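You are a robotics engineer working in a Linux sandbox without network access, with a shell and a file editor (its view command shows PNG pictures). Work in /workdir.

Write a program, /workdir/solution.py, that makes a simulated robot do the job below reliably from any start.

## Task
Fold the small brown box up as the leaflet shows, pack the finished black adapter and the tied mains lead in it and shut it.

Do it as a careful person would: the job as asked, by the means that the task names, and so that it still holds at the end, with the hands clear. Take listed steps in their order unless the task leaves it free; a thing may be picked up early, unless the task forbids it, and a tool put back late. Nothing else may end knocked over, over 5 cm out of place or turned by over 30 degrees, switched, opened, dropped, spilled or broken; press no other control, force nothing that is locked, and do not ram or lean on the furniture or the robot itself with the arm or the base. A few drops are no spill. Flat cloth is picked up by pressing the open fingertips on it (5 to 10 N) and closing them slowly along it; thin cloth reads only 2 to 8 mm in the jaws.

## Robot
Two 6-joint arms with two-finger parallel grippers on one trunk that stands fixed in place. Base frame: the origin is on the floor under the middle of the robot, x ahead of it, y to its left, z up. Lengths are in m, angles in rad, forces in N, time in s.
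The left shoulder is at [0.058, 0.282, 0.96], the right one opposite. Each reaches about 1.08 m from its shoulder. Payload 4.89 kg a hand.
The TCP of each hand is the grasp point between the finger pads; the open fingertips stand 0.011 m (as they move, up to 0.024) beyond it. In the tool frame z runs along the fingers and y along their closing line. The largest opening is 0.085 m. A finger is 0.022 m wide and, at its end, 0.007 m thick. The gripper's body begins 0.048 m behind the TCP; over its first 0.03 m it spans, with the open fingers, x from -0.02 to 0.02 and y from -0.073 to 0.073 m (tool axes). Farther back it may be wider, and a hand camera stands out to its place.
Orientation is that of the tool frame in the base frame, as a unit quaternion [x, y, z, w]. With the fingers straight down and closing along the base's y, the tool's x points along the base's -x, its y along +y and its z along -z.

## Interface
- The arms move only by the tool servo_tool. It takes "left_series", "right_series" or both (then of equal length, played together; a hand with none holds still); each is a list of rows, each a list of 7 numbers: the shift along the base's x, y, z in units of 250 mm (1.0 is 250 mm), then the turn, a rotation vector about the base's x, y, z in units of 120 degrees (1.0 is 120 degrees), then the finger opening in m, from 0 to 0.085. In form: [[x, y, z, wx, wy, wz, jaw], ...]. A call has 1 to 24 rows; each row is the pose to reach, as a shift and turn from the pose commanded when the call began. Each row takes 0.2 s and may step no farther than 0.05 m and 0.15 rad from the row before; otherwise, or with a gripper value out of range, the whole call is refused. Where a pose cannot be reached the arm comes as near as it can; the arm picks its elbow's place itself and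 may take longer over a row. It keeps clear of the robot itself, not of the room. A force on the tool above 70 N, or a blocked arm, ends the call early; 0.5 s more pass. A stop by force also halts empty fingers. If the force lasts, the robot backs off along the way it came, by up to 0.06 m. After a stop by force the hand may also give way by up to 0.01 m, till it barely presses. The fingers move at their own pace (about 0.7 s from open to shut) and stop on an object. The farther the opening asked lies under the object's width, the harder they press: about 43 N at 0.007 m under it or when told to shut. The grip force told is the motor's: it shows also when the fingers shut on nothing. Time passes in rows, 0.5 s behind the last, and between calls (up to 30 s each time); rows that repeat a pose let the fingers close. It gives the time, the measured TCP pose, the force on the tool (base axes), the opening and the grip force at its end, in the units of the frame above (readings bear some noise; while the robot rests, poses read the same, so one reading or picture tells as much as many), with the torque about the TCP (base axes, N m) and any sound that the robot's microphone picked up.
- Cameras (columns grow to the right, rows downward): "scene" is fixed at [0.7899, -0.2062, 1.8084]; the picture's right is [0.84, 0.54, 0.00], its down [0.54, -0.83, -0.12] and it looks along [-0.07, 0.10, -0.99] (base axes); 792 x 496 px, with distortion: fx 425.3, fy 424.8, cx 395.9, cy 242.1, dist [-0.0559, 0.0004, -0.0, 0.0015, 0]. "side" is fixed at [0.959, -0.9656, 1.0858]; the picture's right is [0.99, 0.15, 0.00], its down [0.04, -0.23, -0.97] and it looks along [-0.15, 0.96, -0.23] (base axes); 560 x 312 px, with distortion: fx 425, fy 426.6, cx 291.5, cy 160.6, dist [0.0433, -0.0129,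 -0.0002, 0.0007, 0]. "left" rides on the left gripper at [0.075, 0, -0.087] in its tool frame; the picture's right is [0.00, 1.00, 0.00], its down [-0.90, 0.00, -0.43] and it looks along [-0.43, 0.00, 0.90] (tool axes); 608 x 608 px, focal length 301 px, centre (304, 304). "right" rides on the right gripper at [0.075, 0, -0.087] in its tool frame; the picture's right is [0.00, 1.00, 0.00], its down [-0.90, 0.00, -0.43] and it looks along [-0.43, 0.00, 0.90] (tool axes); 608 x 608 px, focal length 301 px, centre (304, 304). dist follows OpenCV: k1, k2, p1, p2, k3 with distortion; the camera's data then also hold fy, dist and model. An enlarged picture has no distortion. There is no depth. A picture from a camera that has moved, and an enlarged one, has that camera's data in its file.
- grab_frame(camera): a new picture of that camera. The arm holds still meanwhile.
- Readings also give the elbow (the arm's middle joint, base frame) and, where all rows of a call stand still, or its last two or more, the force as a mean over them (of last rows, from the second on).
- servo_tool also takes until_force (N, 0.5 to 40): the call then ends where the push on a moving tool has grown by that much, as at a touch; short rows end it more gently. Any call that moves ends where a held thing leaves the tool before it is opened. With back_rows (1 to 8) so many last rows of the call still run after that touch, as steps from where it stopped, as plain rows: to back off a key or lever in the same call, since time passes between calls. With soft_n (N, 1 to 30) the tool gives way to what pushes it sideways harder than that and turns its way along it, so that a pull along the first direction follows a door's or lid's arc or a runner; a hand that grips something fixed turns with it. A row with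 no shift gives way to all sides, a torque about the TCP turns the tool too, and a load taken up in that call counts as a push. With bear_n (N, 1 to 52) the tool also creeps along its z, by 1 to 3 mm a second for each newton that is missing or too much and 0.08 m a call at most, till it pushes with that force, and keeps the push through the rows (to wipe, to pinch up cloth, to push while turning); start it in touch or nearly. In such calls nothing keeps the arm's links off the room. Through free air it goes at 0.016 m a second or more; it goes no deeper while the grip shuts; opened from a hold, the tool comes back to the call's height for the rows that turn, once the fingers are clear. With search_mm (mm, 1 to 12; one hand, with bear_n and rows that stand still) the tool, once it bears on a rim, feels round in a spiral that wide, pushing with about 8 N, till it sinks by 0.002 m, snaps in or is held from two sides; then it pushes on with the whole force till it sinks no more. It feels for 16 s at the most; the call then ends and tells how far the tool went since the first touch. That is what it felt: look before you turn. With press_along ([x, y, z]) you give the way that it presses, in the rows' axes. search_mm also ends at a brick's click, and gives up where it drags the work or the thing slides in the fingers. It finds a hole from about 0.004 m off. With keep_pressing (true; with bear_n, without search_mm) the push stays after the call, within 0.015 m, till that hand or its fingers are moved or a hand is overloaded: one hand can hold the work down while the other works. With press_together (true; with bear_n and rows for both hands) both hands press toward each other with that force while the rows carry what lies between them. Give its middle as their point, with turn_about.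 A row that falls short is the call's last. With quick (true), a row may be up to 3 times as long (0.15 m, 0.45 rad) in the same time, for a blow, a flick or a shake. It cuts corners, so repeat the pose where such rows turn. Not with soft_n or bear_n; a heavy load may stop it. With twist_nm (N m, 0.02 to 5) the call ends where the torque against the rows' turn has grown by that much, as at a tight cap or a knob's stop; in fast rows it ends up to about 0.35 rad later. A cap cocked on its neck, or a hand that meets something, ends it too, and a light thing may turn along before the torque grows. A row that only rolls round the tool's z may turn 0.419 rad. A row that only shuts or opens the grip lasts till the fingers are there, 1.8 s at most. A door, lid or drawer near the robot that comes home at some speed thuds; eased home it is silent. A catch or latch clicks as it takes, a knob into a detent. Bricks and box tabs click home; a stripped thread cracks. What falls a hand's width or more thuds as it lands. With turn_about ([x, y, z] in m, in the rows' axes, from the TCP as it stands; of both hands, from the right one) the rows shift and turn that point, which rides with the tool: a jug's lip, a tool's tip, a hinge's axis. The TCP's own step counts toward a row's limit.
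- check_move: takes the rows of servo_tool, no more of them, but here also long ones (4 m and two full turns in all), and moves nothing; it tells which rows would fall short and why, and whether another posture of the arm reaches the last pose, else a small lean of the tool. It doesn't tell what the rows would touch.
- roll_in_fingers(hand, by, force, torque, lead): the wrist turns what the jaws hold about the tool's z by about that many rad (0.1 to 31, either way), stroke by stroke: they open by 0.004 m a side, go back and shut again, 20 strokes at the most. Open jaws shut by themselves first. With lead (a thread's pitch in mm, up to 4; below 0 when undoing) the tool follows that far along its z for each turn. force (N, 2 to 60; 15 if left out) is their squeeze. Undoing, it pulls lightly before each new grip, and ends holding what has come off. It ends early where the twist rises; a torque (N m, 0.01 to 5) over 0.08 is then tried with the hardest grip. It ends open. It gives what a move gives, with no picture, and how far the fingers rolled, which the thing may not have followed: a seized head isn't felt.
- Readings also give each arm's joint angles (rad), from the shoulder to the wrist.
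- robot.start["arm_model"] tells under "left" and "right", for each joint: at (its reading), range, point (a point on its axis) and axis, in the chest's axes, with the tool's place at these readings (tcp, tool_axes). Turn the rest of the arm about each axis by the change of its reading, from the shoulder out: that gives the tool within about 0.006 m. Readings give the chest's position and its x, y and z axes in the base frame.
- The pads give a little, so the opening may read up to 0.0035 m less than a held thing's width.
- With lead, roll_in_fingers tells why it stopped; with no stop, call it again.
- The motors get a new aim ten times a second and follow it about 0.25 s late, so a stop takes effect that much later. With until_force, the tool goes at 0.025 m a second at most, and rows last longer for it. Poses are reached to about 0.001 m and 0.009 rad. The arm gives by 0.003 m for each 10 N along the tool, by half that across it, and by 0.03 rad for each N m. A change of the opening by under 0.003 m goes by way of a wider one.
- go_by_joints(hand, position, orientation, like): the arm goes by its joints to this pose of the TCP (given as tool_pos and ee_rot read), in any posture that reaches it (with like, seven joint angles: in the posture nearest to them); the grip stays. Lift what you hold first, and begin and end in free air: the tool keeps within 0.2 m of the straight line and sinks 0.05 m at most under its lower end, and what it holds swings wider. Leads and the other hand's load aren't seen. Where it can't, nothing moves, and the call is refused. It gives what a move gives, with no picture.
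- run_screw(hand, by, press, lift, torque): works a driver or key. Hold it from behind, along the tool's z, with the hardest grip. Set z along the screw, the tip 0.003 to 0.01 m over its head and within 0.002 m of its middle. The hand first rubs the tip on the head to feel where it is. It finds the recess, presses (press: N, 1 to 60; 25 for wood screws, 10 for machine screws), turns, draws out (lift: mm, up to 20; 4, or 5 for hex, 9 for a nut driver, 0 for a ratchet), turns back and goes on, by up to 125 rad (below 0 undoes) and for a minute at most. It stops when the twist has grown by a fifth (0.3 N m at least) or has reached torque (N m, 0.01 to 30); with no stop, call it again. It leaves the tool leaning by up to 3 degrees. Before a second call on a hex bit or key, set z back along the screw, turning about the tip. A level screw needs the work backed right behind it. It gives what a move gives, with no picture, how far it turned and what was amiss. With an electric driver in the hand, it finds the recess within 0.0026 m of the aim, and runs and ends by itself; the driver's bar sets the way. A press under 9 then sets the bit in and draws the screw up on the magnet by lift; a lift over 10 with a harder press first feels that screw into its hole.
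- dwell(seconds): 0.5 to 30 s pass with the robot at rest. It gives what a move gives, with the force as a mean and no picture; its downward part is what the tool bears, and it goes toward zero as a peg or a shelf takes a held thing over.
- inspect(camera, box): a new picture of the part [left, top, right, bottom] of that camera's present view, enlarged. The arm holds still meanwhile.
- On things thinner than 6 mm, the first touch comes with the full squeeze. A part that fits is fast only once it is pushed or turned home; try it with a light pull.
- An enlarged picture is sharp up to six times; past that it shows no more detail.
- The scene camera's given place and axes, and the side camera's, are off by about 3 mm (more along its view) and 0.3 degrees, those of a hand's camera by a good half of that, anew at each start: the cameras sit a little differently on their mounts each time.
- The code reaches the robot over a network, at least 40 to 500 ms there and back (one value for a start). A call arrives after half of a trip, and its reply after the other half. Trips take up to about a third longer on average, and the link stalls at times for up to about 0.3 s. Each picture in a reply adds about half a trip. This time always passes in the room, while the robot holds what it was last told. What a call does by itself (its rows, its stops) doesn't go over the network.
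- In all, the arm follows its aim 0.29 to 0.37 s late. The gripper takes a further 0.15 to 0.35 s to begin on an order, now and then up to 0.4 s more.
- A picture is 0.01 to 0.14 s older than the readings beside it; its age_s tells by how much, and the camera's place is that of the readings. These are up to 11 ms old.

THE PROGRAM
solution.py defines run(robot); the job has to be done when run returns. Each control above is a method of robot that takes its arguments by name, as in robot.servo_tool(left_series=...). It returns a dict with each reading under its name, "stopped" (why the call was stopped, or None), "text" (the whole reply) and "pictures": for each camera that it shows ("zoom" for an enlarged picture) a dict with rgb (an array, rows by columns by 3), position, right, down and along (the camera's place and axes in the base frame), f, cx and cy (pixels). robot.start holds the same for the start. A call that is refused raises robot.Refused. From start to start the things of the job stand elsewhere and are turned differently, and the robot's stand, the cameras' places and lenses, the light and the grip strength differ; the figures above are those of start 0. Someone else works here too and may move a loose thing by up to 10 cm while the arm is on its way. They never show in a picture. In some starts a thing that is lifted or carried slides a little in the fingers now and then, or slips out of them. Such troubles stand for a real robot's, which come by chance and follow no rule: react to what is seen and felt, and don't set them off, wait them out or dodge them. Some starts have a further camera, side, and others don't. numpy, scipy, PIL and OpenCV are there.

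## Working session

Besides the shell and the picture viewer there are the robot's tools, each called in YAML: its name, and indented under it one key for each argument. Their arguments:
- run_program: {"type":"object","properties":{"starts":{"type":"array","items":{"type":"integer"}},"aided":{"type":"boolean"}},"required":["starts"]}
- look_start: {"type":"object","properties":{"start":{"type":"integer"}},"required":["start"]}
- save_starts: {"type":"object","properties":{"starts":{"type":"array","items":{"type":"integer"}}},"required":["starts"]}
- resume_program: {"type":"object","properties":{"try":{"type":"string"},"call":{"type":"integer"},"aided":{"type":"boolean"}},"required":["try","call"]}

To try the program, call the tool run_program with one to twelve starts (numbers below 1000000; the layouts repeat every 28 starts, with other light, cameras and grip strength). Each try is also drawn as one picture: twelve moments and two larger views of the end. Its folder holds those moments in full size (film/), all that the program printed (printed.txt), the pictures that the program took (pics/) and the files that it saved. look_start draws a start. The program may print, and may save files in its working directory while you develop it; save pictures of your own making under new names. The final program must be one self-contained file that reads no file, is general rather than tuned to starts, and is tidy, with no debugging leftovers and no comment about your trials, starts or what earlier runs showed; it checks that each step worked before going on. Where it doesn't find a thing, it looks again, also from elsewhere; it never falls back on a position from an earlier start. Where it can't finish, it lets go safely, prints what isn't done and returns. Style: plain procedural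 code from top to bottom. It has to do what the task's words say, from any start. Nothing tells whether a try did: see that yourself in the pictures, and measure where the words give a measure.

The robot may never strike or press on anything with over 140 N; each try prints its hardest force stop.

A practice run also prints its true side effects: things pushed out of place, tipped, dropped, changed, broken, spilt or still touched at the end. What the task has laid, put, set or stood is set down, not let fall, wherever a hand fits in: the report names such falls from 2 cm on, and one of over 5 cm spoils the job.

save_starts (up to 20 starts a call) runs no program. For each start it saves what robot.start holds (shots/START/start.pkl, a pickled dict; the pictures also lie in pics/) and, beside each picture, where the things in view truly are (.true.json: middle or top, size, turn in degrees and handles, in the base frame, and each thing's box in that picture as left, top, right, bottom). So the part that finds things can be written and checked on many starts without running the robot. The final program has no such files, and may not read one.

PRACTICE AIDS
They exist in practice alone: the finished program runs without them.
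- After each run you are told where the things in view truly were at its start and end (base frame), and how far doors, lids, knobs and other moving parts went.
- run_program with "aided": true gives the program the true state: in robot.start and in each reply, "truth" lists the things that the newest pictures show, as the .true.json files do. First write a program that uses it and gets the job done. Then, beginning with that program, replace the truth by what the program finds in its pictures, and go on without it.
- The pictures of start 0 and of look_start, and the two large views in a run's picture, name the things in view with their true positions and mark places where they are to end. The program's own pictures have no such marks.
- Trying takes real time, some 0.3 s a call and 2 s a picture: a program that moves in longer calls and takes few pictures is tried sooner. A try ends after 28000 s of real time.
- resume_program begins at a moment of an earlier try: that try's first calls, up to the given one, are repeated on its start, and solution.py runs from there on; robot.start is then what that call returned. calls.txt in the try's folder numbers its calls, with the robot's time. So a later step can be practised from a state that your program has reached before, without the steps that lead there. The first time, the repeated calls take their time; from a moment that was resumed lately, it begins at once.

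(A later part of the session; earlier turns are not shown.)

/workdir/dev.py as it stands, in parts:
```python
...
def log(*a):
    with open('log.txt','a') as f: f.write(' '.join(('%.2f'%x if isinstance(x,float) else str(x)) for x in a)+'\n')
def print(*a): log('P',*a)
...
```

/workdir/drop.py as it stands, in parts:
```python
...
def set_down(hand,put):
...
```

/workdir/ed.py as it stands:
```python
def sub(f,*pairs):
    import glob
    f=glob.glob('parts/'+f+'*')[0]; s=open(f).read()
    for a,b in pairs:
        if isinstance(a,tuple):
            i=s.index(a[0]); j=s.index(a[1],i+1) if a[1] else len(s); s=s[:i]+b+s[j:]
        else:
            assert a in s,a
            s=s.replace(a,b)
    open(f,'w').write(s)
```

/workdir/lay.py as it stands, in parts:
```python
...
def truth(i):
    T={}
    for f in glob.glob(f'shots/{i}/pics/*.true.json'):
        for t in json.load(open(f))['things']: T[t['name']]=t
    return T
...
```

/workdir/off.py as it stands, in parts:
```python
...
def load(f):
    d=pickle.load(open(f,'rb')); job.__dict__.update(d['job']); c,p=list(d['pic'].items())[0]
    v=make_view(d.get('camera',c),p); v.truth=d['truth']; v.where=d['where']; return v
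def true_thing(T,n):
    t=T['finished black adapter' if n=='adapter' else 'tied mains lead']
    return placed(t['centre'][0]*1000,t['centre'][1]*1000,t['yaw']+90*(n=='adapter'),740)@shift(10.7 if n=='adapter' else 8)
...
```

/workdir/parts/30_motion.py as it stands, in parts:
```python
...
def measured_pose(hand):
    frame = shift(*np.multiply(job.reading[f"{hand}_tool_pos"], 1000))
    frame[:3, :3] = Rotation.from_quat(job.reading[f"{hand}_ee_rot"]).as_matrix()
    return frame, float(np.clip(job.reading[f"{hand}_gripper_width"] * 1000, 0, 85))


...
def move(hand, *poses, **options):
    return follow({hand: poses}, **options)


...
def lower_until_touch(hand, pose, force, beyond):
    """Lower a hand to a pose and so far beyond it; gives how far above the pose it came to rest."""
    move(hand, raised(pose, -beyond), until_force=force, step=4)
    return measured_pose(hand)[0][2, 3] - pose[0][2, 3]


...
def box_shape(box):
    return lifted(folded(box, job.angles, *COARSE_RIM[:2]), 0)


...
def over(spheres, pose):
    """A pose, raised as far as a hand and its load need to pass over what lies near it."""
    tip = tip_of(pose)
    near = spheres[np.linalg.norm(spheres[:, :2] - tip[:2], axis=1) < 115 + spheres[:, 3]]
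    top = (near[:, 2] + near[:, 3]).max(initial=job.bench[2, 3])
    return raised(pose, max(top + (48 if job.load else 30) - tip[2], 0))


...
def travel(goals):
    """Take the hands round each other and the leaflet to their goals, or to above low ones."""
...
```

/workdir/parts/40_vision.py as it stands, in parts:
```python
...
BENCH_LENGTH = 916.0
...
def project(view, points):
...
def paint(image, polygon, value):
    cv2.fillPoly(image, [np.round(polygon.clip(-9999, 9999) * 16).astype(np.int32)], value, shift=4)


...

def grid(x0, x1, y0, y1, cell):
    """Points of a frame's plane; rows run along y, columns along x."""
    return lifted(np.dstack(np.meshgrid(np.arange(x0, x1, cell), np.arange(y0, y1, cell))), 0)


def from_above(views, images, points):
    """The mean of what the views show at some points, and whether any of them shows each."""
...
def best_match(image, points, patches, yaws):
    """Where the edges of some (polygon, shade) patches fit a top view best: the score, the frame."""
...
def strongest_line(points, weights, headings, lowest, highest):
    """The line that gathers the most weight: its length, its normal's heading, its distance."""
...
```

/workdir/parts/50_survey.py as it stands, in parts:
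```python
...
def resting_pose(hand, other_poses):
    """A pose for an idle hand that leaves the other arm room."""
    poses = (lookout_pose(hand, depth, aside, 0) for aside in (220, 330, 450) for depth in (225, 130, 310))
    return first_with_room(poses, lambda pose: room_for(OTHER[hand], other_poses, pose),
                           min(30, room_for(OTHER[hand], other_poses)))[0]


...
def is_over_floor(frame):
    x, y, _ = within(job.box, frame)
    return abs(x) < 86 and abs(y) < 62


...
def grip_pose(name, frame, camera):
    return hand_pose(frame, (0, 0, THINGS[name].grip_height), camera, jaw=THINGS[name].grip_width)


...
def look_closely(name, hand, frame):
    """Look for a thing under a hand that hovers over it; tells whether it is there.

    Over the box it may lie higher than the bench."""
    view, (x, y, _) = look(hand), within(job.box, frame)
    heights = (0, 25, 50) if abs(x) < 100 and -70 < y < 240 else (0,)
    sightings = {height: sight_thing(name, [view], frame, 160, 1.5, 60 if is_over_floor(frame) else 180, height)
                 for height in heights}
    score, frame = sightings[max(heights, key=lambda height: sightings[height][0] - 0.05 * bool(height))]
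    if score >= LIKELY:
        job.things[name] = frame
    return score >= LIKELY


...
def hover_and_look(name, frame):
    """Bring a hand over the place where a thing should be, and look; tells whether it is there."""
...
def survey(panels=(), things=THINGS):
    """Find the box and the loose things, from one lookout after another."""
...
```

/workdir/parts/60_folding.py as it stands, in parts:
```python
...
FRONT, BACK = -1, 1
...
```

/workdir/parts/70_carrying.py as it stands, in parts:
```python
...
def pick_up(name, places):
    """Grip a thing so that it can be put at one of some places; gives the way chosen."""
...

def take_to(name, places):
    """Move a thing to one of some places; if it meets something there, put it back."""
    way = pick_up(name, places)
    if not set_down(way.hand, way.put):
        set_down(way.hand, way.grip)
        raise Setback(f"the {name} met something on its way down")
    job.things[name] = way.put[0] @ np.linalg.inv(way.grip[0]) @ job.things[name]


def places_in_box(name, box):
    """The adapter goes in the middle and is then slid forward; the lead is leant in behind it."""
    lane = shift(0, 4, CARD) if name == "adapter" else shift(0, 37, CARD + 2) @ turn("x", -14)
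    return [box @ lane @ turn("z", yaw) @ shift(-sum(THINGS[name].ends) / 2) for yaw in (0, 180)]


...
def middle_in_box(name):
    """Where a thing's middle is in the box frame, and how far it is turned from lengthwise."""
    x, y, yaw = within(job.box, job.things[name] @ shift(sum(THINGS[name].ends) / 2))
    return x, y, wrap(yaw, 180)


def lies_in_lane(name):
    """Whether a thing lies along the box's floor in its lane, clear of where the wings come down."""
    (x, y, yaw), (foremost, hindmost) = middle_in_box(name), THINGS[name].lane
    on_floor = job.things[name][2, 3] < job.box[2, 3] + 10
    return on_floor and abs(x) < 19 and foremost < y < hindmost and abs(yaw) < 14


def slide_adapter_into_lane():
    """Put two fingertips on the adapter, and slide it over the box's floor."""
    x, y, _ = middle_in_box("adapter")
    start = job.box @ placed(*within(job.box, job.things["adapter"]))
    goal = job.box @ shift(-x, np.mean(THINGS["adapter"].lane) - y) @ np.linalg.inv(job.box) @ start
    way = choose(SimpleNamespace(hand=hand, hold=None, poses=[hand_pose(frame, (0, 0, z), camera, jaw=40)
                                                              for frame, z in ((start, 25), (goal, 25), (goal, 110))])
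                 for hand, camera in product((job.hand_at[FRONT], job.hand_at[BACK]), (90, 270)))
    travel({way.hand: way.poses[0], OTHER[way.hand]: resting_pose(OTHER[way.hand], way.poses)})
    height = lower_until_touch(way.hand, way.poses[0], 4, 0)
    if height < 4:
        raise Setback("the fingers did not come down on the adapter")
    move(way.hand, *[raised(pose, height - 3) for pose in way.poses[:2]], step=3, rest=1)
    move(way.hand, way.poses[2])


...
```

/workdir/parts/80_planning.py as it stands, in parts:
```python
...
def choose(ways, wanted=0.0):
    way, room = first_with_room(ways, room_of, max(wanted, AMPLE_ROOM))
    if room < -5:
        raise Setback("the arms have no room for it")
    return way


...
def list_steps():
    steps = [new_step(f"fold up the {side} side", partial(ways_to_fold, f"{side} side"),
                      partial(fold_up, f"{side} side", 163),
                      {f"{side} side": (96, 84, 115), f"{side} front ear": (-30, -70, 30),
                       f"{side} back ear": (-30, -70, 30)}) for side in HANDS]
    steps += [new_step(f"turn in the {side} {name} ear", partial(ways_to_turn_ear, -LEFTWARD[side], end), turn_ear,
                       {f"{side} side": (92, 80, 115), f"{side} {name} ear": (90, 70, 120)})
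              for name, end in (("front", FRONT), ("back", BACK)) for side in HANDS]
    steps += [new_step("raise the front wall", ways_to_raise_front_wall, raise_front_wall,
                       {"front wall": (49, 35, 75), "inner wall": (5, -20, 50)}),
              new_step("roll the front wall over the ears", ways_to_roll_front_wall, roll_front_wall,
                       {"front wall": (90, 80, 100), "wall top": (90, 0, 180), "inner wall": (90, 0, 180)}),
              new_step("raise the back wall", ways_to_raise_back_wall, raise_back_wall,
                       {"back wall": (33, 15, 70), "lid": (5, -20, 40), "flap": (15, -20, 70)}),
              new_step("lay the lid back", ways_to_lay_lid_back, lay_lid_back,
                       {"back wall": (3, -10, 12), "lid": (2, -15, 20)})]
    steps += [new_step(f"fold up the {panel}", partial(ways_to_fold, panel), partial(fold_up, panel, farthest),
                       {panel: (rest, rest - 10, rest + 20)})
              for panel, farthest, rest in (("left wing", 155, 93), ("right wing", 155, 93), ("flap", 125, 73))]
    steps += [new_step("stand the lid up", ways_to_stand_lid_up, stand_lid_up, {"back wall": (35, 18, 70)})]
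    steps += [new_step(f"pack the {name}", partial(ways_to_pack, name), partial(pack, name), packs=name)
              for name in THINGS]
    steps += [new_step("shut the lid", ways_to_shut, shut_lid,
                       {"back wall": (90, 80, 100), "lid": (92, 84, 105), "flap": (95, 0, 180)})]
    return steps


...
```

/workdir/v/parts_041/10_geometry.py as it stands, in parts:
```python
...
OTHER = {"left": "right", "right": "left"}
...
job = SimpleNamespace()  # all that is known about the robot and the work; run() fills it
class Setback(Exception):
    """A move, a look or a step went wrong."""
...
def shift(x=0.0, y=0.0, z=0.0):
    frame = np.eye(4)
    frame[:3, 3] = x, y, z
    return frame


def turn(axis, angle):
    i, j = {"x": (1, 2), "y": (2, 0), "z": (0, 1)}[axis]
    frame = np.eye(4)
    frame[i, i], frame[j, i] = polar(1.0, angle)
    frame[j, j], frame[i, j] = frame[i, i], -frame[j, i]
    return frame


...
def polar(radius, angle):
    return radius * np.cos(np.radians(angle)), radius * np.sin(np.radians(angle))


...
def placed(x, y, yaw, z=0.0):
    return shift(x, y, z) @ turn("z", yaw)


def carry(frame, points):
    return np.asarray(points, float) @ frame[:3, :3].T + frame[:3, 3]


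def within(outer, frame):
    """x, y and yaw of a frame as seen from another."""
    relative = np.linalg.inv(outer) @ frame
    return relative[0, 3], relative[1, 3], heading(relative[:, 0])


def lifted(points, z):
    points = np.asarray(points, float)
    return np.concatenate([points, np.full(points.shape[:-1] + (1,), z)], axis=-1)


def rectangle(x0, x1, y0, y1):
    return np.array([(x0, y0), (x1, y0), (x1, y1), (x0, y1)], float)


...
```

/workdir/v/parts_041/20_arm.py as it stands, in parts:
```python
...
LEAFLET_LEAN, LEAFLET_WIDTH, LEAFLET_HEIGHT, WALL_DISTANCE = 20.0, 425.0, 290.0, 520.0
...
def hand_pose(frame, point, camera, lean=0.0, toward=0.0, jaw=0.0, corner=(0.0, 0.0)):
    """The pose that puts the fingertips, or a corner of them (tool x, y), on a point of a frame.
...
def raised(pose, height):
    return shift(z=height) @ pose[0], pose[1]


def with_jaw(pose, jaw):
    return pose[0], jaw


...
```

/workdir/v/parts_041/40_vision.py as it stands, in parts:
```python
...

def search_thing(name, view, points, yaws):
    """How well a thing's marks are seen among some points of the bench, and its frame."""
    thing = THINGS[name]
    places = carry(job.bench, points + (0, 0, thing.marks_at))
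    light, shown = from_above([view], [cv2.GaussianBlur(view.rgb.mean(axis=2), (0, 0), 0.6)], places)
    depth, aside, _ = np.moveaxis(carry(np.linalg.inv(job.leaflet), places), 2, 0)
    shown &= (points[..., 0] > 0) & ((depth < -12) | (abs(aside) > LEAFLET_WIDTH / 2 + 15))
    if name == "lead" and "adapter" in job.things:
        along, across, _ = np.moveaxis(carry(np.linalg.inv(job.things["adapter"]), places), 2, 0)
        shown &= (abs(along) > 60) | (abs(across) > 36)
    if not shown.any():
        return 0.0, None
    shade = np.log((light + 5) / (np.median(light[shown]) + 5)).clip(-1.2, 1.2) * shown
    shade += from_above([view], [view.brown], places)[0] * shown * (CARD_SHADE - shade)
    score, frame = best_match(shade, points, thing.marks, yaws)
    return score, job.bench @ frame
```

View /workdir/v/m.png

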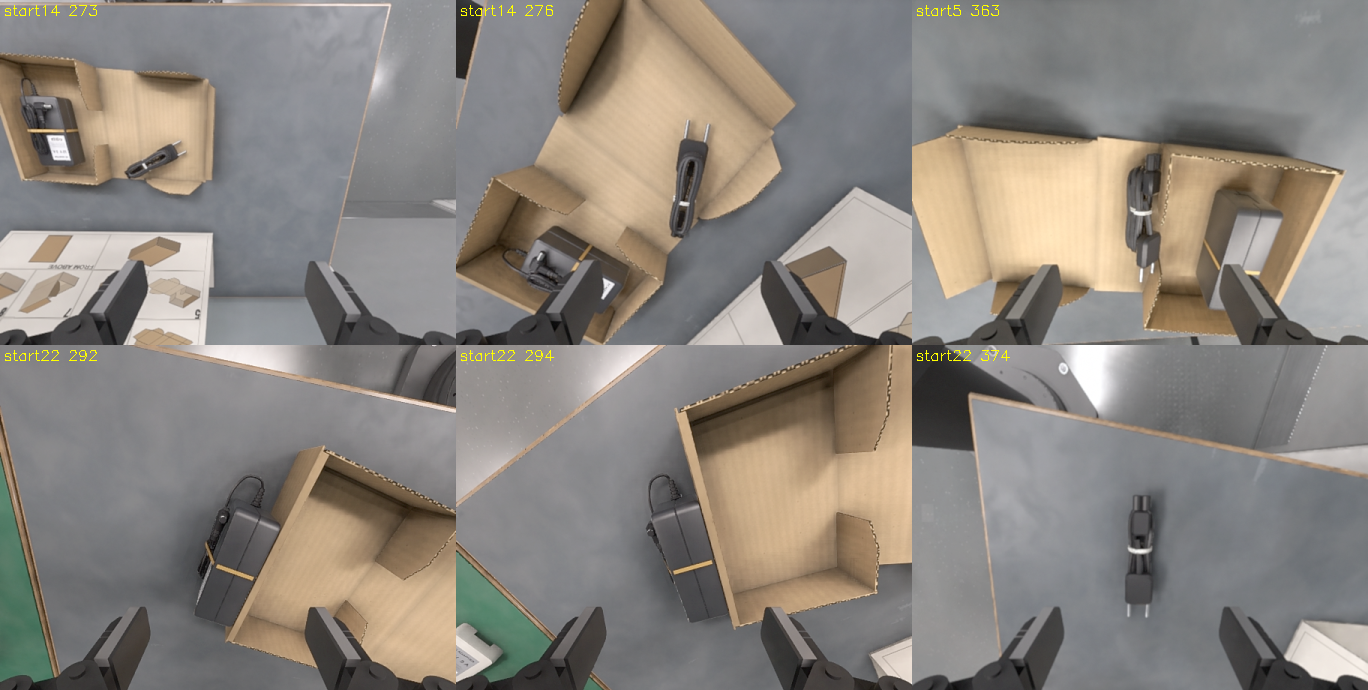

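```bash
cd /workdir && grep -h "take_to>pick_up" runs/044_start{19,8,22,5,27}/log.txt | grep -o " j[345][0-9]\.[0-9]" | tr -d '\n'; echo; python3 - <<'E'
from ed import sub
sub('40',(('# A thing\'s frame has',None),'''# A thing's frame has its origin under the place where it is gripped, and x along its length.
# Its lane is the span of y in the box in which its middle is to end.
THINGS = {
    "adapter": SimpleNamespace(ends=(-71, 52), width=58, height=47, lane=(-25, -8),
                               grip_width=58, grip_height=14, felt_widths=(29, 65)),
    "lead": SimpleNamespace(ends=(-68, 54), width=28, height=30, lane=(24, 50),
                            grip_width=22, grip_height=7, felt_widths=(21, 35)),
}

# Marks are the light and dark patches that a thing shows from above, with the height at which they lie.
LEAD_OUTLINE = [(rectangle(-52, -18, -14, 14), -0.8), (rectangle(-18, 41, -11, 11), -0.8),
                (rectangle(41, 54, -7, 7), -0.8)]
MARKS = {
    "adapter": (38.5, [(rectangle(-52, 52, -28, 28), -0.12), (rectangle(-41, 33, -26, -7), -0.25),
                       (np.array([(-8, -27), (2.5, -27), (-0.9, 28), (-4.7, 28)]), 0.25),
                       (rectangle(4.5, 43, -2, 26), 0.8)]),
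    "lead": (20, LEAD_OUTLINE + [(rectangle(2, 6, -11, 11), 3.0),
                                 (rectangle(-67, -52, -11, -8), 0.8), (rectangle(-67, -52, 8, 11), 0.8)]),
}
TUMBLED_ADAPTER_MARKS = [(height, [(rectangle(-52, 52, -half, half), -0.5), (rectangle(-4, 0, -half, half), 0.5)])
                         for height, half in ((55, 16.5), (44, 28))]
DOUBTFUL, LIKELY, CERTAIN = 0.33, 0.39, 0.5  # scores of sightings
CARD_SHADE = 0.2  # all that is brown counts as this light, so that the box's shadows make no marks


def before_leaflet(places):
    depth, aside, _ = np.moveaxis(carry(np.linalg.inv(job.leaflet), places), 2, 0)
    return (depth < -12) | (abs(aside) > LEAFLET_WIDTH / 2 + 15)


def search_marks(marks, view, points, yaws):
    """How well some marks are seen over some points of the bench, and the frame of what bears them."""
    height, patches = marks
    places = carry(job.bench, points + (0, 0, height))
    light, shown = from_above([view], [cv2.GaussianBlur(view.rgb.mean(axis=2), (0, 0), 0.6)], places)
    shown &= (points[..., 0] > 0) & before_leaflet(places)
    if not shown.any():
        return 0.0, job.bench
    shade = np.log((light + 5) / (np.median(light[shown]) + 5)).clip(-1.2, 1.2) * shown
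    shade += from_above([view], [view.brown], places)[0] * shown * (CARD_SHADE - shade)
    score, frame = best_match(shade, points, patches, yaws)
    return score, job.bench @ frame


def short_brown_streaks(view, points):
    """The places over some points of the bench where the adapter's band may be."""
    places = carry(job.bench, points + (0, 0, THINGS["adapter"].height))
    brown = from_above([view], [view.brown], places)[0] > 0.3
    cell = points[0, 1, 0] - points[0, 0, 0]
    thin = brown & ~ndimage.binary_opening(brown, np.ones((int(13 / cell),) * 2)) & before_leaflet(places)
    for part in ndimage.find_objects(ndimage.label(thin, np.ones((3, 3)))[0]):
        first, last = points[part][0, 0], points[part][-1, -1]
        if 26 < np.linalg.norm(last - first) < 95:
            yield (first + last) / 2


def cord_at_end(view, frame):
    """How much thin dark line is seen where the adapter's cord should loop out."""
    light = sample(view.rgb.mean(axis=2), project(view, carry(frame, grid(-90, -50, -30, 30, 1) + (0, 0, 30))))
    return cv2.morphologyEx(np.log(light + 5), cv2.MORPH_BLACKHAT, np.ones((9, 9)))[:, :28].mean()


def search_adapter(view, points, yaws):
    """The best sighting of the adapter by its label, or else by its band, which shows however it lies."""
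    upright = search_marks(MARKS["adapter"], view, points, yaws)
    if upright[0] >= LIKELY:
        return upright
    tumbled = [(0.0, None)]
    for band, marks in product(short_brown_streaks(view, points), TUMBLED_ADAPTER_MARKS):
        score, frame = search_marks(marks, view, band + grid(-80, 80, -80, 80, 1.5), range(0, 180, 3))
        if np.hypot(*within(job.bench @ shift(*band), frame)[:2]) < 25:
            tumbled.append((score, frame))
    score, frame = max(tumbled, key=itemgetter(0))
    job.dbg = score
    if score < 0.42:
        return upright
    return LIKELY, max(frame, frame @ turn("z", 180), key=partial(cord_at_end, view))


def search_lead(view, points, yaws):
    """The best sighting of the lead by its tie and its pins, or else by its outline alone."""
    if "adapter" in job.things:
        corners = carry(job.things["adapter"], list(product((-75, 56), (-30, 30), (25, 50))))
        view = SimpleNamespace(**{**vars(view), "free": view.free.copy()})
        hide(view, corners)
    upright = search_marks(MARKS["lead"], view, points, yaws)
    if upright[0] >= LIKELY:
        return upright
    score, frame = search_marks((15, LEAD_OUTLINE), view, points, yaws)
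    job.dbg = score
    return (LIKELY, frame) if score > 0.6 else upright


SEARCHES = {"adapter": search_adapter, "lead": search_lead}


'''),('''                paint(view.free, cv2.convexHull(project(view, shell).astype(np.float32))[:, 0], 0)
''','''                hide(view, shell)
'''),('def sample(','''def hide(view, points):
    """Leave the part of a view out of account that a body with these corners covers."""
    paint(view.free, cv2.convexHull(project(view, points).astype(np.float32))[:, 0], 0)


def sample('''))
sub('10',('from itertools import product\n','from itertools import product\nfrom operator import itemgetter\n'))
sub('50',(('    sightings = [search_marks','def grip_pose'),'''    return max((SEARCHES[name](view, points + (0, 0, height), yaws) for view in views), key=itemgetter(0))


'''),('key=lambda fit: fit[0]','key=itemgetter(0)'))
E
cat > t21.py <<'E'
exec(open('off.py').read())
import random; random.seed(1); name=sys.argv[1]
fs=[]
for r in sorted(glob.glob('runs/04[14]*')):
    L=open(r+'/log.txt').read().split('\n'); P=[(i,l) for i,l in enumerate(L) if ' pic ' in l and 'scene' not in l][11:]
    d=[i for i,l in enumerate(L) if l.startswith('DROP '+name)]; after=[l for i,l in P if d and i>d[0]]
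    fs+=[r+'/p%03d.pkl'%int(l.split()[1]) for l in after[:4]+[l for l in after if 'closely' in l][:5]+[l for i,l in random.sample(P,3)]]
R={}
for f in fs:
    v=load(f); t=v.truth['finished black adapter' if name=='adapter' else 'tied mains lead']; c=np.array(t['centre'])*1000; cl='closely' in v.where
    if name=='lead': job.things['adapter']=job.things.get('adapter',true_thing(v.truth,'adapter'))
    pts=grid(-40,500,-520,520,2.5) if not cl else grid(-160,160,-160,160,1.5)+(*within(job.bench,measured_pose(v.camera)[0])[:2],0)
    _sm=search_marks; got=[]
    def search_marks(m,*a):
        r=_sm(m,*a); got.append(r); return (0,r[1]) if m is MARKS[name] else (r[0]+1,r[1])
    s,fr=SEARCHES[name](v,pts,np.arange(0,360,3 if cl else 5)); search_marks=_sm
    vis=from_above([v],[v.brown],c[None,None])[1][0,0] and (not cl or np.linalg.norm(measured_pose(v.camera)[0][:2,3]-c[:2])<100)
    ok=np.linalg.norm(fr[:2,3]-c[:2])<30 and job.dbg>0
    R.setdefault((cl,'true' if ok else 'missed' if vis else 'false'),[]).append((round(100*max(job.dbg-1,0)),f[5:8]+f[14:-4]))
for k,v in sorted(R.items()):
    v.sort(); print(k,len(v),*[a for a,b in v][::max(1,len(v)//14)],'|',v[:3] if k[1]=='true' else v[-4:])
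E
python3 t21.py lead > v/a.txt & python3 t21.py adapter; wait; cat v/a.txt
```

```text
 j59.5 j47.3 j59.0 j46.5 j47.2 j47.4 j47.2 j57.8 j48.4 j47.0 j47.1 j59.6 j47.9 j47.3 j47.3 j47.1 j47.1 j46.7 j47.3 j58.9 j58.2 j46.9 j47.4 j47.1 j34.9 j47.3 j37.0 j57.9 j47.3 j47.3 j47.2
(False, 'false') 27 0 0 0 0 0 0 0 0 0 0 0 0 0 0 0 0 0 12 21 21 21 22 22 22 23 27 29 | [(22, '0449/p231'), (23, '04127/p243'), (27, '04119/p272'), (29, '0415/p259')]
(False, 'missed') 13 0 0 0 0 21 23 24 24 32 37 39 40 41 | [(37, '04114/p109'), (39, '0410/p087'), (40, '04114/p124'), (41, '0440/p073')]
(False, 'true') 40 27 31 32 33 34 34 35 35 37 38 38 39 40 40 41 41 41 43 43 44 | [(27, '04427/p306'), (30, '04127/p240'), (31, '04422/p305')]
(True, 'false') 14 0 0 0 0 0 0 0 0 0 0 0 0 0 30 | [(0, '0445/p320'), (0, '0445/p449'), (0, '0448/p286'), (30, '0418/p265')]
(True, 'missed') 2 0 0 | [(0, '04113/p284'), (0, '0445/p276')]
(True, 'true') 54 23 26 26 28 28 33 34 35 36 38 39 40 41 41 44 46 47 48 | [(23, '04427/p249'), (23, '04427/p249'), (25, '04419/p301')]
(False, 'false') 18 43 45 46 48 48 48 49 49 49 49 49 49 51 51 51 54 56 57 | [(51, '04122/p290'), (54, '0448/p103'), (56, '04113/p236'), (57, '0418/p242')]
(False, 'missed') 18 36 39 40 44 47 47 48 48 48 49 50 51 51 52 54 55 56 59 | [(54, '0418/p344'), (55, '04414/p274'), (56, '04414/p068'), (59, '04419/p338')]
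(False, 'true') 25 45 46 46 47 47 49 49 51 51 51 51 52 52 52 52 53 54 54 54 55 56 57 59 65 66 | [(45, '0440/p329'), (46, '0440/p286'), (46, '04427/p306')]
(True, 'false') 3 35 39 40 | [(35, '04119/p362'), (39, '0448/p241'), (40, '0415/p302')]
(True, 'missed') 19 37 38 38 38 39 40 41 42 43 43 45 45 46 48 48 48 48 48 49 | [(48, '0445/p345'), (48, '0445/p363'), (48, '0445/p449'), (49, '0445/p353')]
(True, 'true') 22 40 40 40 41 44 44 45 45 51 52 52 52 53 53 53 53 57 58 58 58 58 59 | [(40, '0440/p302'), (40, '04422/p389'), (40, '04422/p389')]
```

```bash
cd /workdir && python3 - <<'E'
from ed import sub
sub('40',(('# A thing\'s frame has',None),'''# A thing's frame has its origin under the place where it is gripped, and x along its length.
# Its lane is the span of y in the box in which its middle is to end.
# Its marks are the light and dark patches that it shows from above, at the height marks_at.
THINGS = {
    "adapter": SimpleNamespace(
        ends=(-71, 52), width=58, height=47, lane=(-25, -8),
        grip_width=58, grip_height=14, felt_widths=(30, 65), marks_at=38.5,
        marks=[(rectangle(-52, 52, -28, 28), -0.12), (rectangle(-41, 33, -26, -7), -0.25),
               (np.array([(-8, -27), (2.5, -27), (-0.9, 28), (-4.7, 28)]), 0.25),
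               (rectangle(4.5, 43, -2, 26), 0.8)]),
    "lead": SimpleNamespace(
        ends=(-68, 54), width=28, height=30, lane=(24, 50),
        grip_width=22, grip_height=7, felt_widths=(19, 37), marks_at=20,
        marks=[(rectangle(-52, -18, -14, 14), -0.8), (rectangle(-18, 41, -11, 11), -0.8),
               (rectangle(41, 54, -7, 7), -0.8), (rectangle(2, 6, -11, 11), 3.0),
               (rectangle(-67, -52, -11, -8), 0.8), (rectangle(-67, -52, 8, 11), 0.8)]),
}
DOUBTFUL, LIKELY, CERTAIN = 0.33, 0.39, 0.5  # scores of sightings
CARD_SHADE = 0.2  # all that is brown counts as this light, so that the box's shadows make no marks


def top_view(name, view, points):
    """How light, and how brown, a view is at those of some points in the bench frame where a thing may be."""
    places = carry(job.bench, points)
    light, shown = from_above([view], [cv2.GaussianBlur(view.rgb.mean(axis=2), (0, 0), 0.6)], places)
    depth, aside, _ = np.moveaxis(carry(np.linalg.inv(job.leaflet), places), 2, 0)
    shown &= (points[..., 0] > 0) & ((depth < -12) | (abs(aside) > LEAFLET_WIDTH / 2 + 15))
    if name == "lead" and "adapter" in job.things:
        adapter = np.zeros(view.free.shape, np.uint8)
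        paint(adapter, project(view, carry(job.things["adapter"], lifted(rectangle(-60, 56, -31, 31), 36))), 1)
        shown &= sample(adapter, project(view, places)) == 0
    usual = np.median(light[shown]) if shown.any() else 0
    shade = np.log((light + 5) / (usual + 5)).clip(-1.2, 1.2) * shown
    brown = from_above([view], [view.brown], places)[0] * shown
    return shade + brown * (CARD_SHADE - shade), brown


def blobs(mask, points):
    """The points of each sizeable part of a mask that lies wholly over the bench."""
    labels, _ = ndimage.label(mask, np.ones((3, 3)))
    for label in np.flatnonzero(np.bincount(labels.ravel())[1:] > 12) + 1:
        spots = points[labels == label][:, :2].astype(np.float32)
        if abs(spots[:, 1]).max() < BENCH_LENGTH / 2:
            yield spots


def tumbled_adapters(view, points):
    """The frames that the adapter may have, going by its brown band, which shows however it lies."""
    def cord_behind(frame):
        light = sample(view.rgb.mean(axis=2), project(view, carry(frame, grid(-90, -50, -30, 30, 1) + (0, 0, 30))))
        return cv2.morphologyEx(np.log(light + 5), cv2.MORPH_BLACKHAT, np.ones((9, 9)))[:, :28].mean()

    top, cell = (0, 0, 52), points[0, 1, 0] - points[0, 0, 0]
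    brown = top_view("adapter", view, points + top)[1] > 0.3
    for spots in blobs(brown & ~ndimage.binary_opening(brown, np.ones((round(12 / cell),) * 2)), points):
        middle = spots.mean(axis=0)
        _, yaw, offset = strongest_line(spots - middle, np.ones(len(spots)), range(0, 180, 3), -30, 30)
        straight = spots[abs((spots - middle) @ polar(1, yaw) - offset) < 4]
        if len(straight) and 26 < np.ptp(straight @ polar(1, yaw + 90)) < 85:
            frame = job.bench @ placed(*straight.mean(axis=0), yaw, points[0, 0, 2])
            body, shown = from_above([view], [view.brown], carry(frame, grid(-42, 43, -8, 9, 2) + top))
            if shown.all() and body.mean() < 0.15:
                yield max(frame, frame @ turn("z", 180), key=cord_behind)


def tumbled_leads(view, points):
    """The frames that the lead may have, going by dark patches of its size."""
    cell = points[0, 1, 0] - points[0, 0, 0]
    dark = top_view("lead", view, points + (0, 0, 15))[0] < -0.35
    for spots in blobs(ndimage.binary_closing(dark, np.ones((round(10 / cell),) * 2)), points):
        middle, sizes, yaw = cv2.minAreaRect(spots)
        if 88 < max(sizes) < 135 and 16 < min(sizes) < 42 and len(spots) * cell ** 2 > 0.6 * np.prod(sizes):
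            yield job.bench @ placed(*middle, yaw + 90 * (sizes[0] < sizes[1]), points[0, 0, 2])


def search_thing(name, view, points, yaws):
    """How well a thing is seen over some points of the bench, and its frame."""
    thing = THINGS[name]
    score, frame = best_match(top_view(name, view, points + (0, 0, thing.marks_at))[0], points, thing.marks, yaws)
    if score < LIKELY:
        for tumbled in (tumbled_adapters if name == "adapter" else tumbled_leads)(view, points):
            return LIKELY, tumbled
    return score, job.bench @ frame


'''),('''                hide(view, shell)
''','''                paint(view.free, cv2.convexHull(project(view, shell).astype(np.float32))[:, 0], 0)
'''),(('def hide(','def sample('),''))
sub('50',('SEARCHES[name](view','search_thing(name, view'))
E
cat > t21.py <<'E'
exec(open('off.py').read())
import random; random.seed(1); name=sys.argv[1]
fs=[]
for r in sorted(glob.glob('runs/04[14]*')+glob.glob('runs/038*')):
    L=open(r+'/log.txt').read().split('\n'); P=[(i,l) for i,l in enumerate(L) if ' pic ' in l and 'scene' not in l][11:]
    d=[i for i,l in enumerate(L) if l.startswith('DROP '+name)]; after=[l for i,l in P if d and i>d[0]]
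    fs+=[r+'/p%03d.pkl'%int(l.split()[1]) for l in after[:4]+[l for l in after if 'closely' in l][:5]+[l for i,l in random.sample(P,3)]+[l for i,l in P if 'closely' in l][-1:]]
R={}
for f in sorted(set(fs)):
    v=load(f); t=v.truth['finished black adapter' if name=='adapter' else 'tied mains lead']; c=np.array(t['centre'])*1000; cl='closely' in v.where
    if name=='lead': job.things['adapter']=job.things.get('adapter',true_thing(v.truth,'adapter'))
    pts=grid(-40,500,-520,520,2.5) if not cl else grid(-160,160,-160,160,1.5)+(*within(job.bench,measured_pose(v.camera)[0])[:2],0)
    T=list((tumbled_adapters if name=='adapter' else tumbled_leads)(v,pts)); D=lambda fr:np.linalg.norm(fr[:2,3]-c[:2])<32
    vis=from_above([v],[v.brown],c[None,None])[1][0,0] and (not cl or np.linalg.norm(measured_pose(v.camera)[0][:2,3]-c[:2])<60)
    s,fr=search_thing(name,v,pts,np.arange(0,360,3 if cl else 5))
    for k in ['tumb true']*any(map(D,T))+['tumb FALSE']*(not all(map(D,T)))+['ok' if s>=LIKELY and D(fr) else 'WRONG' if s>=LIKELY else 'missed' if vis else 'none']:
        R.setdefault((cl,k),[]).append(f[6:8]+'_'+f[14:-4])
for k,v in sorted(R.items()): print(k,len(v),*(v[:9] if k[1] in('tumb FALSE','WRONG','missed') else []))
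E
python3 t21.py lead > v/a.txt & python3 t21.py adapter; wait; cat v/a.txt
```

```text
(False, 'WRONG') 9 38_24/p225 38_26/p161 41_27/p226 41_27/p240 41_27/p243 41_5/p044 41_5/p259 44_27/p208 44_27/p244
(False, 'missed') 9 38_2/p298 38_25/p291 41_13/p258 41_27/p295 44_0/p287 44_19/p373 44_5/p259 44_5/p272 44_8/p252
(False, 'none') 28
(False, 'ok') 54
(False, 'tumb FALSE') 13 38_24/p225 38_24/p294 38_26/p161 38_27/p270 41_27/p218 41_27/p226 41_27/p240 41_27/p243 41_5/p044
(False, 'tumb true') 51
(True, 'WRONG') 1 44_5/p276
(True, 'none') 21
(True, 'ok') 67
(True, 'tumb FALSE') 1 44_5/p276
(True, 'tumb true') 66
(False, 'WRONG') 14 38_18/p056 38_18/p082 38_19/p123 38_2/p229 38_22/p190 41_0/p033 41_0/p195 41_14/p032 41_22/p289
(False, 'missed') 10 38_2/p298 38_25/p291 41_22/p286 44_0/p287 44_14/p273 44_14/p375 44_19/p373 44_22/p386 44_5/p334
(False, 'none') 17
(False, 'ok') 39
(False, 'tumb FALSE') 11 38_18/p056 38_18/p082 38_19/p123 38_22/p190 41_14/p032 41_22/p289 41_27/p218 41_8/p095 44_19/p188
(False, 'tumb true') 27
(True, 'WRONG') 4 38_27/p249 44_5/p345 44_5/p381 44_5/p483
(True, 'missed') 15 41_22/p293 41_22/p303 41_22/p316 41_22/p326 41_22/p339 41_22/p374 44_0/p313 44_14/p276 44_14/p282
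(True, 'none') 17
(True, 'ok') 29
(True, 'tumb FALSE') 4 44_0/p311 44_0/p333 44_5/p345 44_5/p381
(True, 'tumb true') 27
```

```bash
cd /workdir && cat > t22.py <<'E'
exec(open('off.py').read())
ims=[]
for a in sys.argv[1:]:
    if a in THINGS: name=a; continue
    r,p=a.split('/'); v=load('runs/0%s_start%s/%s.pkl'%(*r.split('_'),p)); cl='closely' in v.where
    if name=='lead': job.things['adapter']=job.things.get('adapter',true_thing(v.truth,'adapter'))
    pts=grid(-40,500,-520,520,2.5) if not cl else grid(-160,160,-160,160,1.5)+(*within(job.bench,measured_pose(v.camera)[0])[:2],0)
    T=list((tumbled_adapters if name=='adapter' else tumbled_leads)(v,pts)); tf=true_thing(v.truth,name)
    c=max(T,key=lambda f:np.linalg.norm((f-tf)[:2,3])) if T else tf
    g=grid(-100,100,-100,100,1)+(*within(job.bench,c)[:2],15 if name=='lead' else 52); sh=top_view(name,v,pts+(0,0,g[0,0,2]))[0]
    rgb=sample(v.rgb,project(v,carry(job.bench,g)))[:,:,::-1]; cell=pts[0,1,0]-pts[0,0,0]
    m=sample((sh<-0.35)*255,(g-pts[0,0])[...,:2]/cell); im=np.vstack([rgb,np.dstack([m]*3)]).astype('u1').copy()
    cv2.putText(im,a+' %d %d'%within(job.bench,c)[:2],(2,12),0,0.4,(0,255,255),1); ims.append(im)
cv2.imwrite('v/m.png',np.hstack(ims))
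E
python3 t22.py lead 44_14/p276 41_22/p293 38_18/p056 38_19/p123 adapter 38_24/p225 41_27/p226
```

```text
(no output)
```

View /workdir/v/m.png

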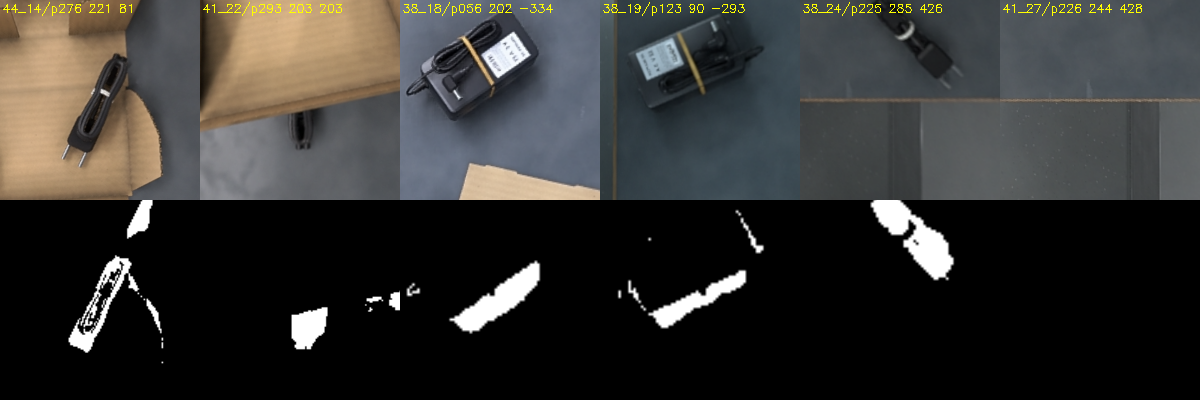

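```bash
cd /workdir && python3 - <<'E'
from ed import sub
sub('40',(('        adapter = np.zeros(view.free','    usual ='),'''        corners = carry(job.things["adapter"], list(product((-62, 56), (-32, 32), (0, 50))))
        shown &= ~covered_by(view, corners, places)
'''),
('def grid(','''def outline_of(view, corners):
    return cv2.convexHull(project(view, corners).astype(np.float32))[:, 0]


def covered_by(view, corners, places):
    """Which places a view shows within the outline of a body with these corners."""
    mask = np.zeros(view.free.shape, np.uint8)
    paint(mask, outline_of(view, corners), 1)
    return sample(mask, project(view, places)) > 0


def grid('''),('cv2.convexHull(project(view, shell).astype(np.float32))[:, 0]','outline_of(view, shell)'),
('''    for spots in blobs(brown & ~ndimage.binary_opening(brown, np.ones((round(12 / cell),) * 2)), points):
''','''    thin = brown & ~ndimage.binary_opening(brown, np.ones((round(12 / cell),) * 2))
    within_rim = carry(job.bench, lifted(rectangle(12, 450, 15 - BENCH_LENGTH / 2, BENCH_LENGTH / 2 - 15), 0))
    for spots in blobs(thin & covered_by(view, within_rim, carry(job.bench, points + top)), points):
'''),
('''    cell = points[0, 1, 0] - points[0, 0, 0]
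    dark = top_view("lead", view, points + (0, 0, 15))[0] < -0.35
    for spots in blobs(ndimage.binary_closing(dark, np.ones((round(10 / cell),) * 2)), points):
''','''    cell = points[0, 1, 0] - points[0, 0, 0]
    dark = top_view("lead", view, points + (0, 0, 15))[0] < -0.35
    for spots in blobs(ndimage.gaussian_filter(dark.astype(float), 6 / cell) > 0.4, points):
'''))
sub('70',(('def take_to','def places_in_box'),'''def lay_flat(name, hand):
    """Take a thing that is held on its side to a free place, and tilt it there till it tips over."""
    around, width = box_shape(job.box) + (0, 0, 0, 70), measured_pose(hand)[1]
    puts = (with_jaw(grip_pose(name, place @ shift(z=22) @ turn("x", 48), camera), width)
            for place in parking_places(name, around, around) for camera in (0, 180))
    set_down(hand, choose(SimpleNamespace(hand=hand, poses=[put, raised(put, 90)], hold=None) for put in puts).poses[0])


def take_to(name, places):
    """Move a thing to one of some places; if it meets something there, put it back."""
    way = pick_up(name, places)
    if measured_pose(way.hand)[1] < THINGS[name].width - 9:
        lay_flat(name, way.hand)
        raise Setback(f"the {name} lay on its side")
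    if not set_down(way.hand, way.put):
        set_down(way.hand, way.grip)
        raise Setback(f"the {name} met something on its way down")
    job.things[name] = way.put[0] @ np.linalg.inv(way.grip[0]) @ job.things[name]


'''),
(('def slide_adapter_into_lane',None),'''def slide_adapter():
    """Put two fingertips on the adapter, and tell whether it lies flat.

    If so, slide it into its lane; if not, to the box's middle, where the fingers fit round it."""
    x, y, _ = middle_in_box("adapter")
    start = placed(*within(job.box, job.things["adapter"]))

    def press(camera, depth=None, z=25):
        offset = shift() if depth is None else shift(-x, depth - y)
        return hand_pose(job.box @ offset @ start, (0, 0, z), camera, jaw=40)

    way = choose(SimpleNamespace(hand=hand, poses=[press(camera), press(camera, 0, 110)], hold=None, camera=camera)
                 for hand, camera in product((job.hand_at[FRONT], job.hand_at[BACK]), (90, 270)))
    travel({way.hand: way.poses[0], OTHER[way.hand]: resting_pose(OTHER[way.hand], way.poses)})
    top = 25 + lower_until_touch(way.hand, way.poses[0], 4, 0)
    if top < 29:
        raise Setback("the fingers did not come down on the adapter")
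    flat = top < THINGS["adapter"].height + 7
    depth = np.mean(THINGS["adapter"].lane) if flat else 0
    move(way.hand, press(way.camera, z=top - 3), press(way.camera, depth, top - 3), step=3, rest=1)
    move(way.hand, press(way.camera, depth, 110))
    return flat


def put_in_box(name):
    take_to(name, places_in_box(name, job.box))
    survey(["back wall"], things=())


def is_seen_in_box(name):
    """Whether a close look shows a thing lying lengthwise in the box."""
    frame = job.things[name]
    return (is_over_floor(frame) and hover_and_look(name, frame)
            and is_over_floor(job.things[name]) and abs(middle_in_box(name)[2]) < 14)


def pack_adapter(_way):
    if not (is_seen_in_box("adapter") and slide_adapter()):
        put_in_box("adapter")
        if not (is_seen_in_box("adapter") and slide_adapter()):
            raise Setback("the adapter does not lie flat in the box")
    if is_seen_in_box("adapter") and lies_in_lane("adapter"):
        job.packed.add("adapter")


def pack_lead(_way):
    if not (is_seen_in_box("lead") and lies_in_lane("lead")):
        put_in_box("lead")
    if is_seen_in_box("lead") and lies_in_lane("lead"):
        job.packed.add("lead")


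'''),(('def lies_in_lane','def slide_adapter'),'''def lies_in_lane(name):
    """Whether a thing's middle is in its lane, with its ends clear of where the wings come down."""
    (x, y, _), (foremost, hindmost) = middle_in_box(name), THINGS[name].lane
    return abs(x) < 19 and foremost < y < hindmost


'''))
sub('50',('heights = (0, 25, 50) if abs(x) < 100 and -70 < y < 240 else (0,)','heights = (0, 25, 50) if abs(x) < 100 and 62 < y < 240 else (0,)'),('Over the box it may','Over the lid it may'))
sub('80',('''partial(pack, name), packs=name)
              for name in THINGS]''','''pack, packs=name)
              for name, pack in (("adapter", pack_adapter), ("lead", pack_lead))]'''))
E
python3 t21.py lead > v/a.txt & python3 t21.py adapter; wait; cat v/a.txt
```

```text
(False, 'missed') 11 38_2/p298 38_25/p291 41_13/p258 41_27/p240 41_27/p295 44_0/p287 44_19/p373 44_27/p244 44_5/p259
(False, 'none') 35
(False, 'ok') 54
(False, 'tumb FALSE') 1 41_27/p218
(False, 'tumb true') 51
(True, 'none') 21
(True, 'ok') 68
(True, 'tumb true') 66
(False, 'WRONG') 15 38_18/p056 38_18/p082 38_18/p253 38_2/p229 38_21/p214 38_25/p291 41_22/p289 41_27/p218 41_5/p260
(False, 'missed') 8 38_2/p298 41_22/p286 44_0/p287 44_19/p373 44_22/p386 44_5/p334 44_8/p300 44_8/p315
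(False, 'none') 19
(False, 'ok') 38
(False, 'tumb FALSE') 22 38_18/p056 38_18/p082 38_18/p253 38_21/p046 38_21/p214 38_25/p291 41_14/p108 41_22/p289 41_27/p218
(False, 'tumb true') 23
(True, 'WRONG') 10 38_20/p111 38_27/p249 44_0/p311 44_22/p406 44_5/p337 44_5/p345 44_5/p353 44_5/p363 44_5/p381
(True, 'missed') 12 41_22/p293 41_22/p303 41_22/p316 41_22/p326 41_22/p339 41_22/p374 44_0/p313 44_14/p276 44_22/p389
(True, 'none') 17
(True, 'ok') 26
(True, 'tumb FALSE') 17 38_20/p111 38_27/p249 44_0/p311 44_0/p333 44_14/p282 44_14/p294 44_14/p300 44_19/p341 44_19/p356
(True, 'tumb true') 19
```

```bash
cd /workdir && sed -n '1,/^R={}/p' t21.py > t23.py && cat >> t23.py <<'E'
out=[]
for f in sorted(set(fs))[int(sys.argv[2])::2]:
    v=load(f); t=v.truth['tied mains lead']; c=np.array(t['centre'])*1000; cl='closely' in v.where
    job.things['adapter']=job.things.get('adapter',true_thing(v.truth,'adapter'))
    pts=grid(-40,500,-520,520,2.5) if not cl else grid(-160,160,-160,160,1.5)+(*within(job.bench,measured_pose(v.camera)[0])[:2],0)
    sh=top_view(name,v,pts+(0,0,20))[0]; s,fr=best_match(sh,pts,THINGS[name].marks,np.arange(0,360,3 if cl else 5)); cell=pts[0,1,0]-pts[0,0,0]
    m=lambda *r:np.median(sample(sh,(carry(fr,grid(*r,2))-pts[0,0])[...,:2]/cell))
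    con=min(m(-45,45,19,27),m(-45,45,-26,-18))-m(-48,42,-9,10)
    tie=sample(sh,(carry(fr,grid(-6,15,-10,11,1))-pts[0,0])[...,:2]/cell).max()
    out.append((cl,np.linalg.norm((job.bench@fr)[:2,3]-c[:2])<32,s,con,m(-48,42,-9,10),tie,f[6:8]+'_'+f[14:-4]))
pickle.dump(out,open('v/o%s.pkl'%sys.argv[2],'wb'))
E
python3 t23.py lead 0 & python3 t23.py lead 1; wait; python3 - <<'E'
import pickle
o=sum((pickle.load(open('/workdir/v/o%d.pkl'%i,'rb')) for i in (0,1)),[])
for cl in (0,1):
    print('true',cl,*['%d/%d/%d'%(100*x[2],100*x[3],100*x[5]) for x in sorted(o) if x[0]==cl and x[1] and x[2]<.45])
    print('false',cl,*['%d/%d/%d'%(100*x[2],100*x[3],100*x[5]) for x in sorted(o) if x[0]==cl and not x[1] and (x[2]>.34 or x[3]>.2)])
E
```

```text
true 0 30/7/62 30/62/61 31/16/80 32/0/43 34/-9/58 34/66/71 34/23/62 36/85/62 37/62/46 38/94/66 42/63/76 42/85/71 42/30/79 43/67/94 44/45/62
false 0 30/23/20 34/4/20 41/14/20 41/40/20
true 1 24/13/-45 24/13/-18 26/8/74 31/66/84 31/83/70 33/62/75 34/82/60 34/62/68 34/58/80 34/60/74 35/60/71 35/59/75 36/56/85 36/57/76 36/85/64 36/61/78 36/86/74 36/56/79 37/49/71 38/56/79 38/60/95 38/61/96 39/54/76 41/102/69 41/93/74 41/112/73 42/106/70 42/98/69 43/36/87 43/72/64
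false 1 24/57/84 24/51/20 30/45/20 32/44/20 32/46/20 37/102/20 40/12/20
```

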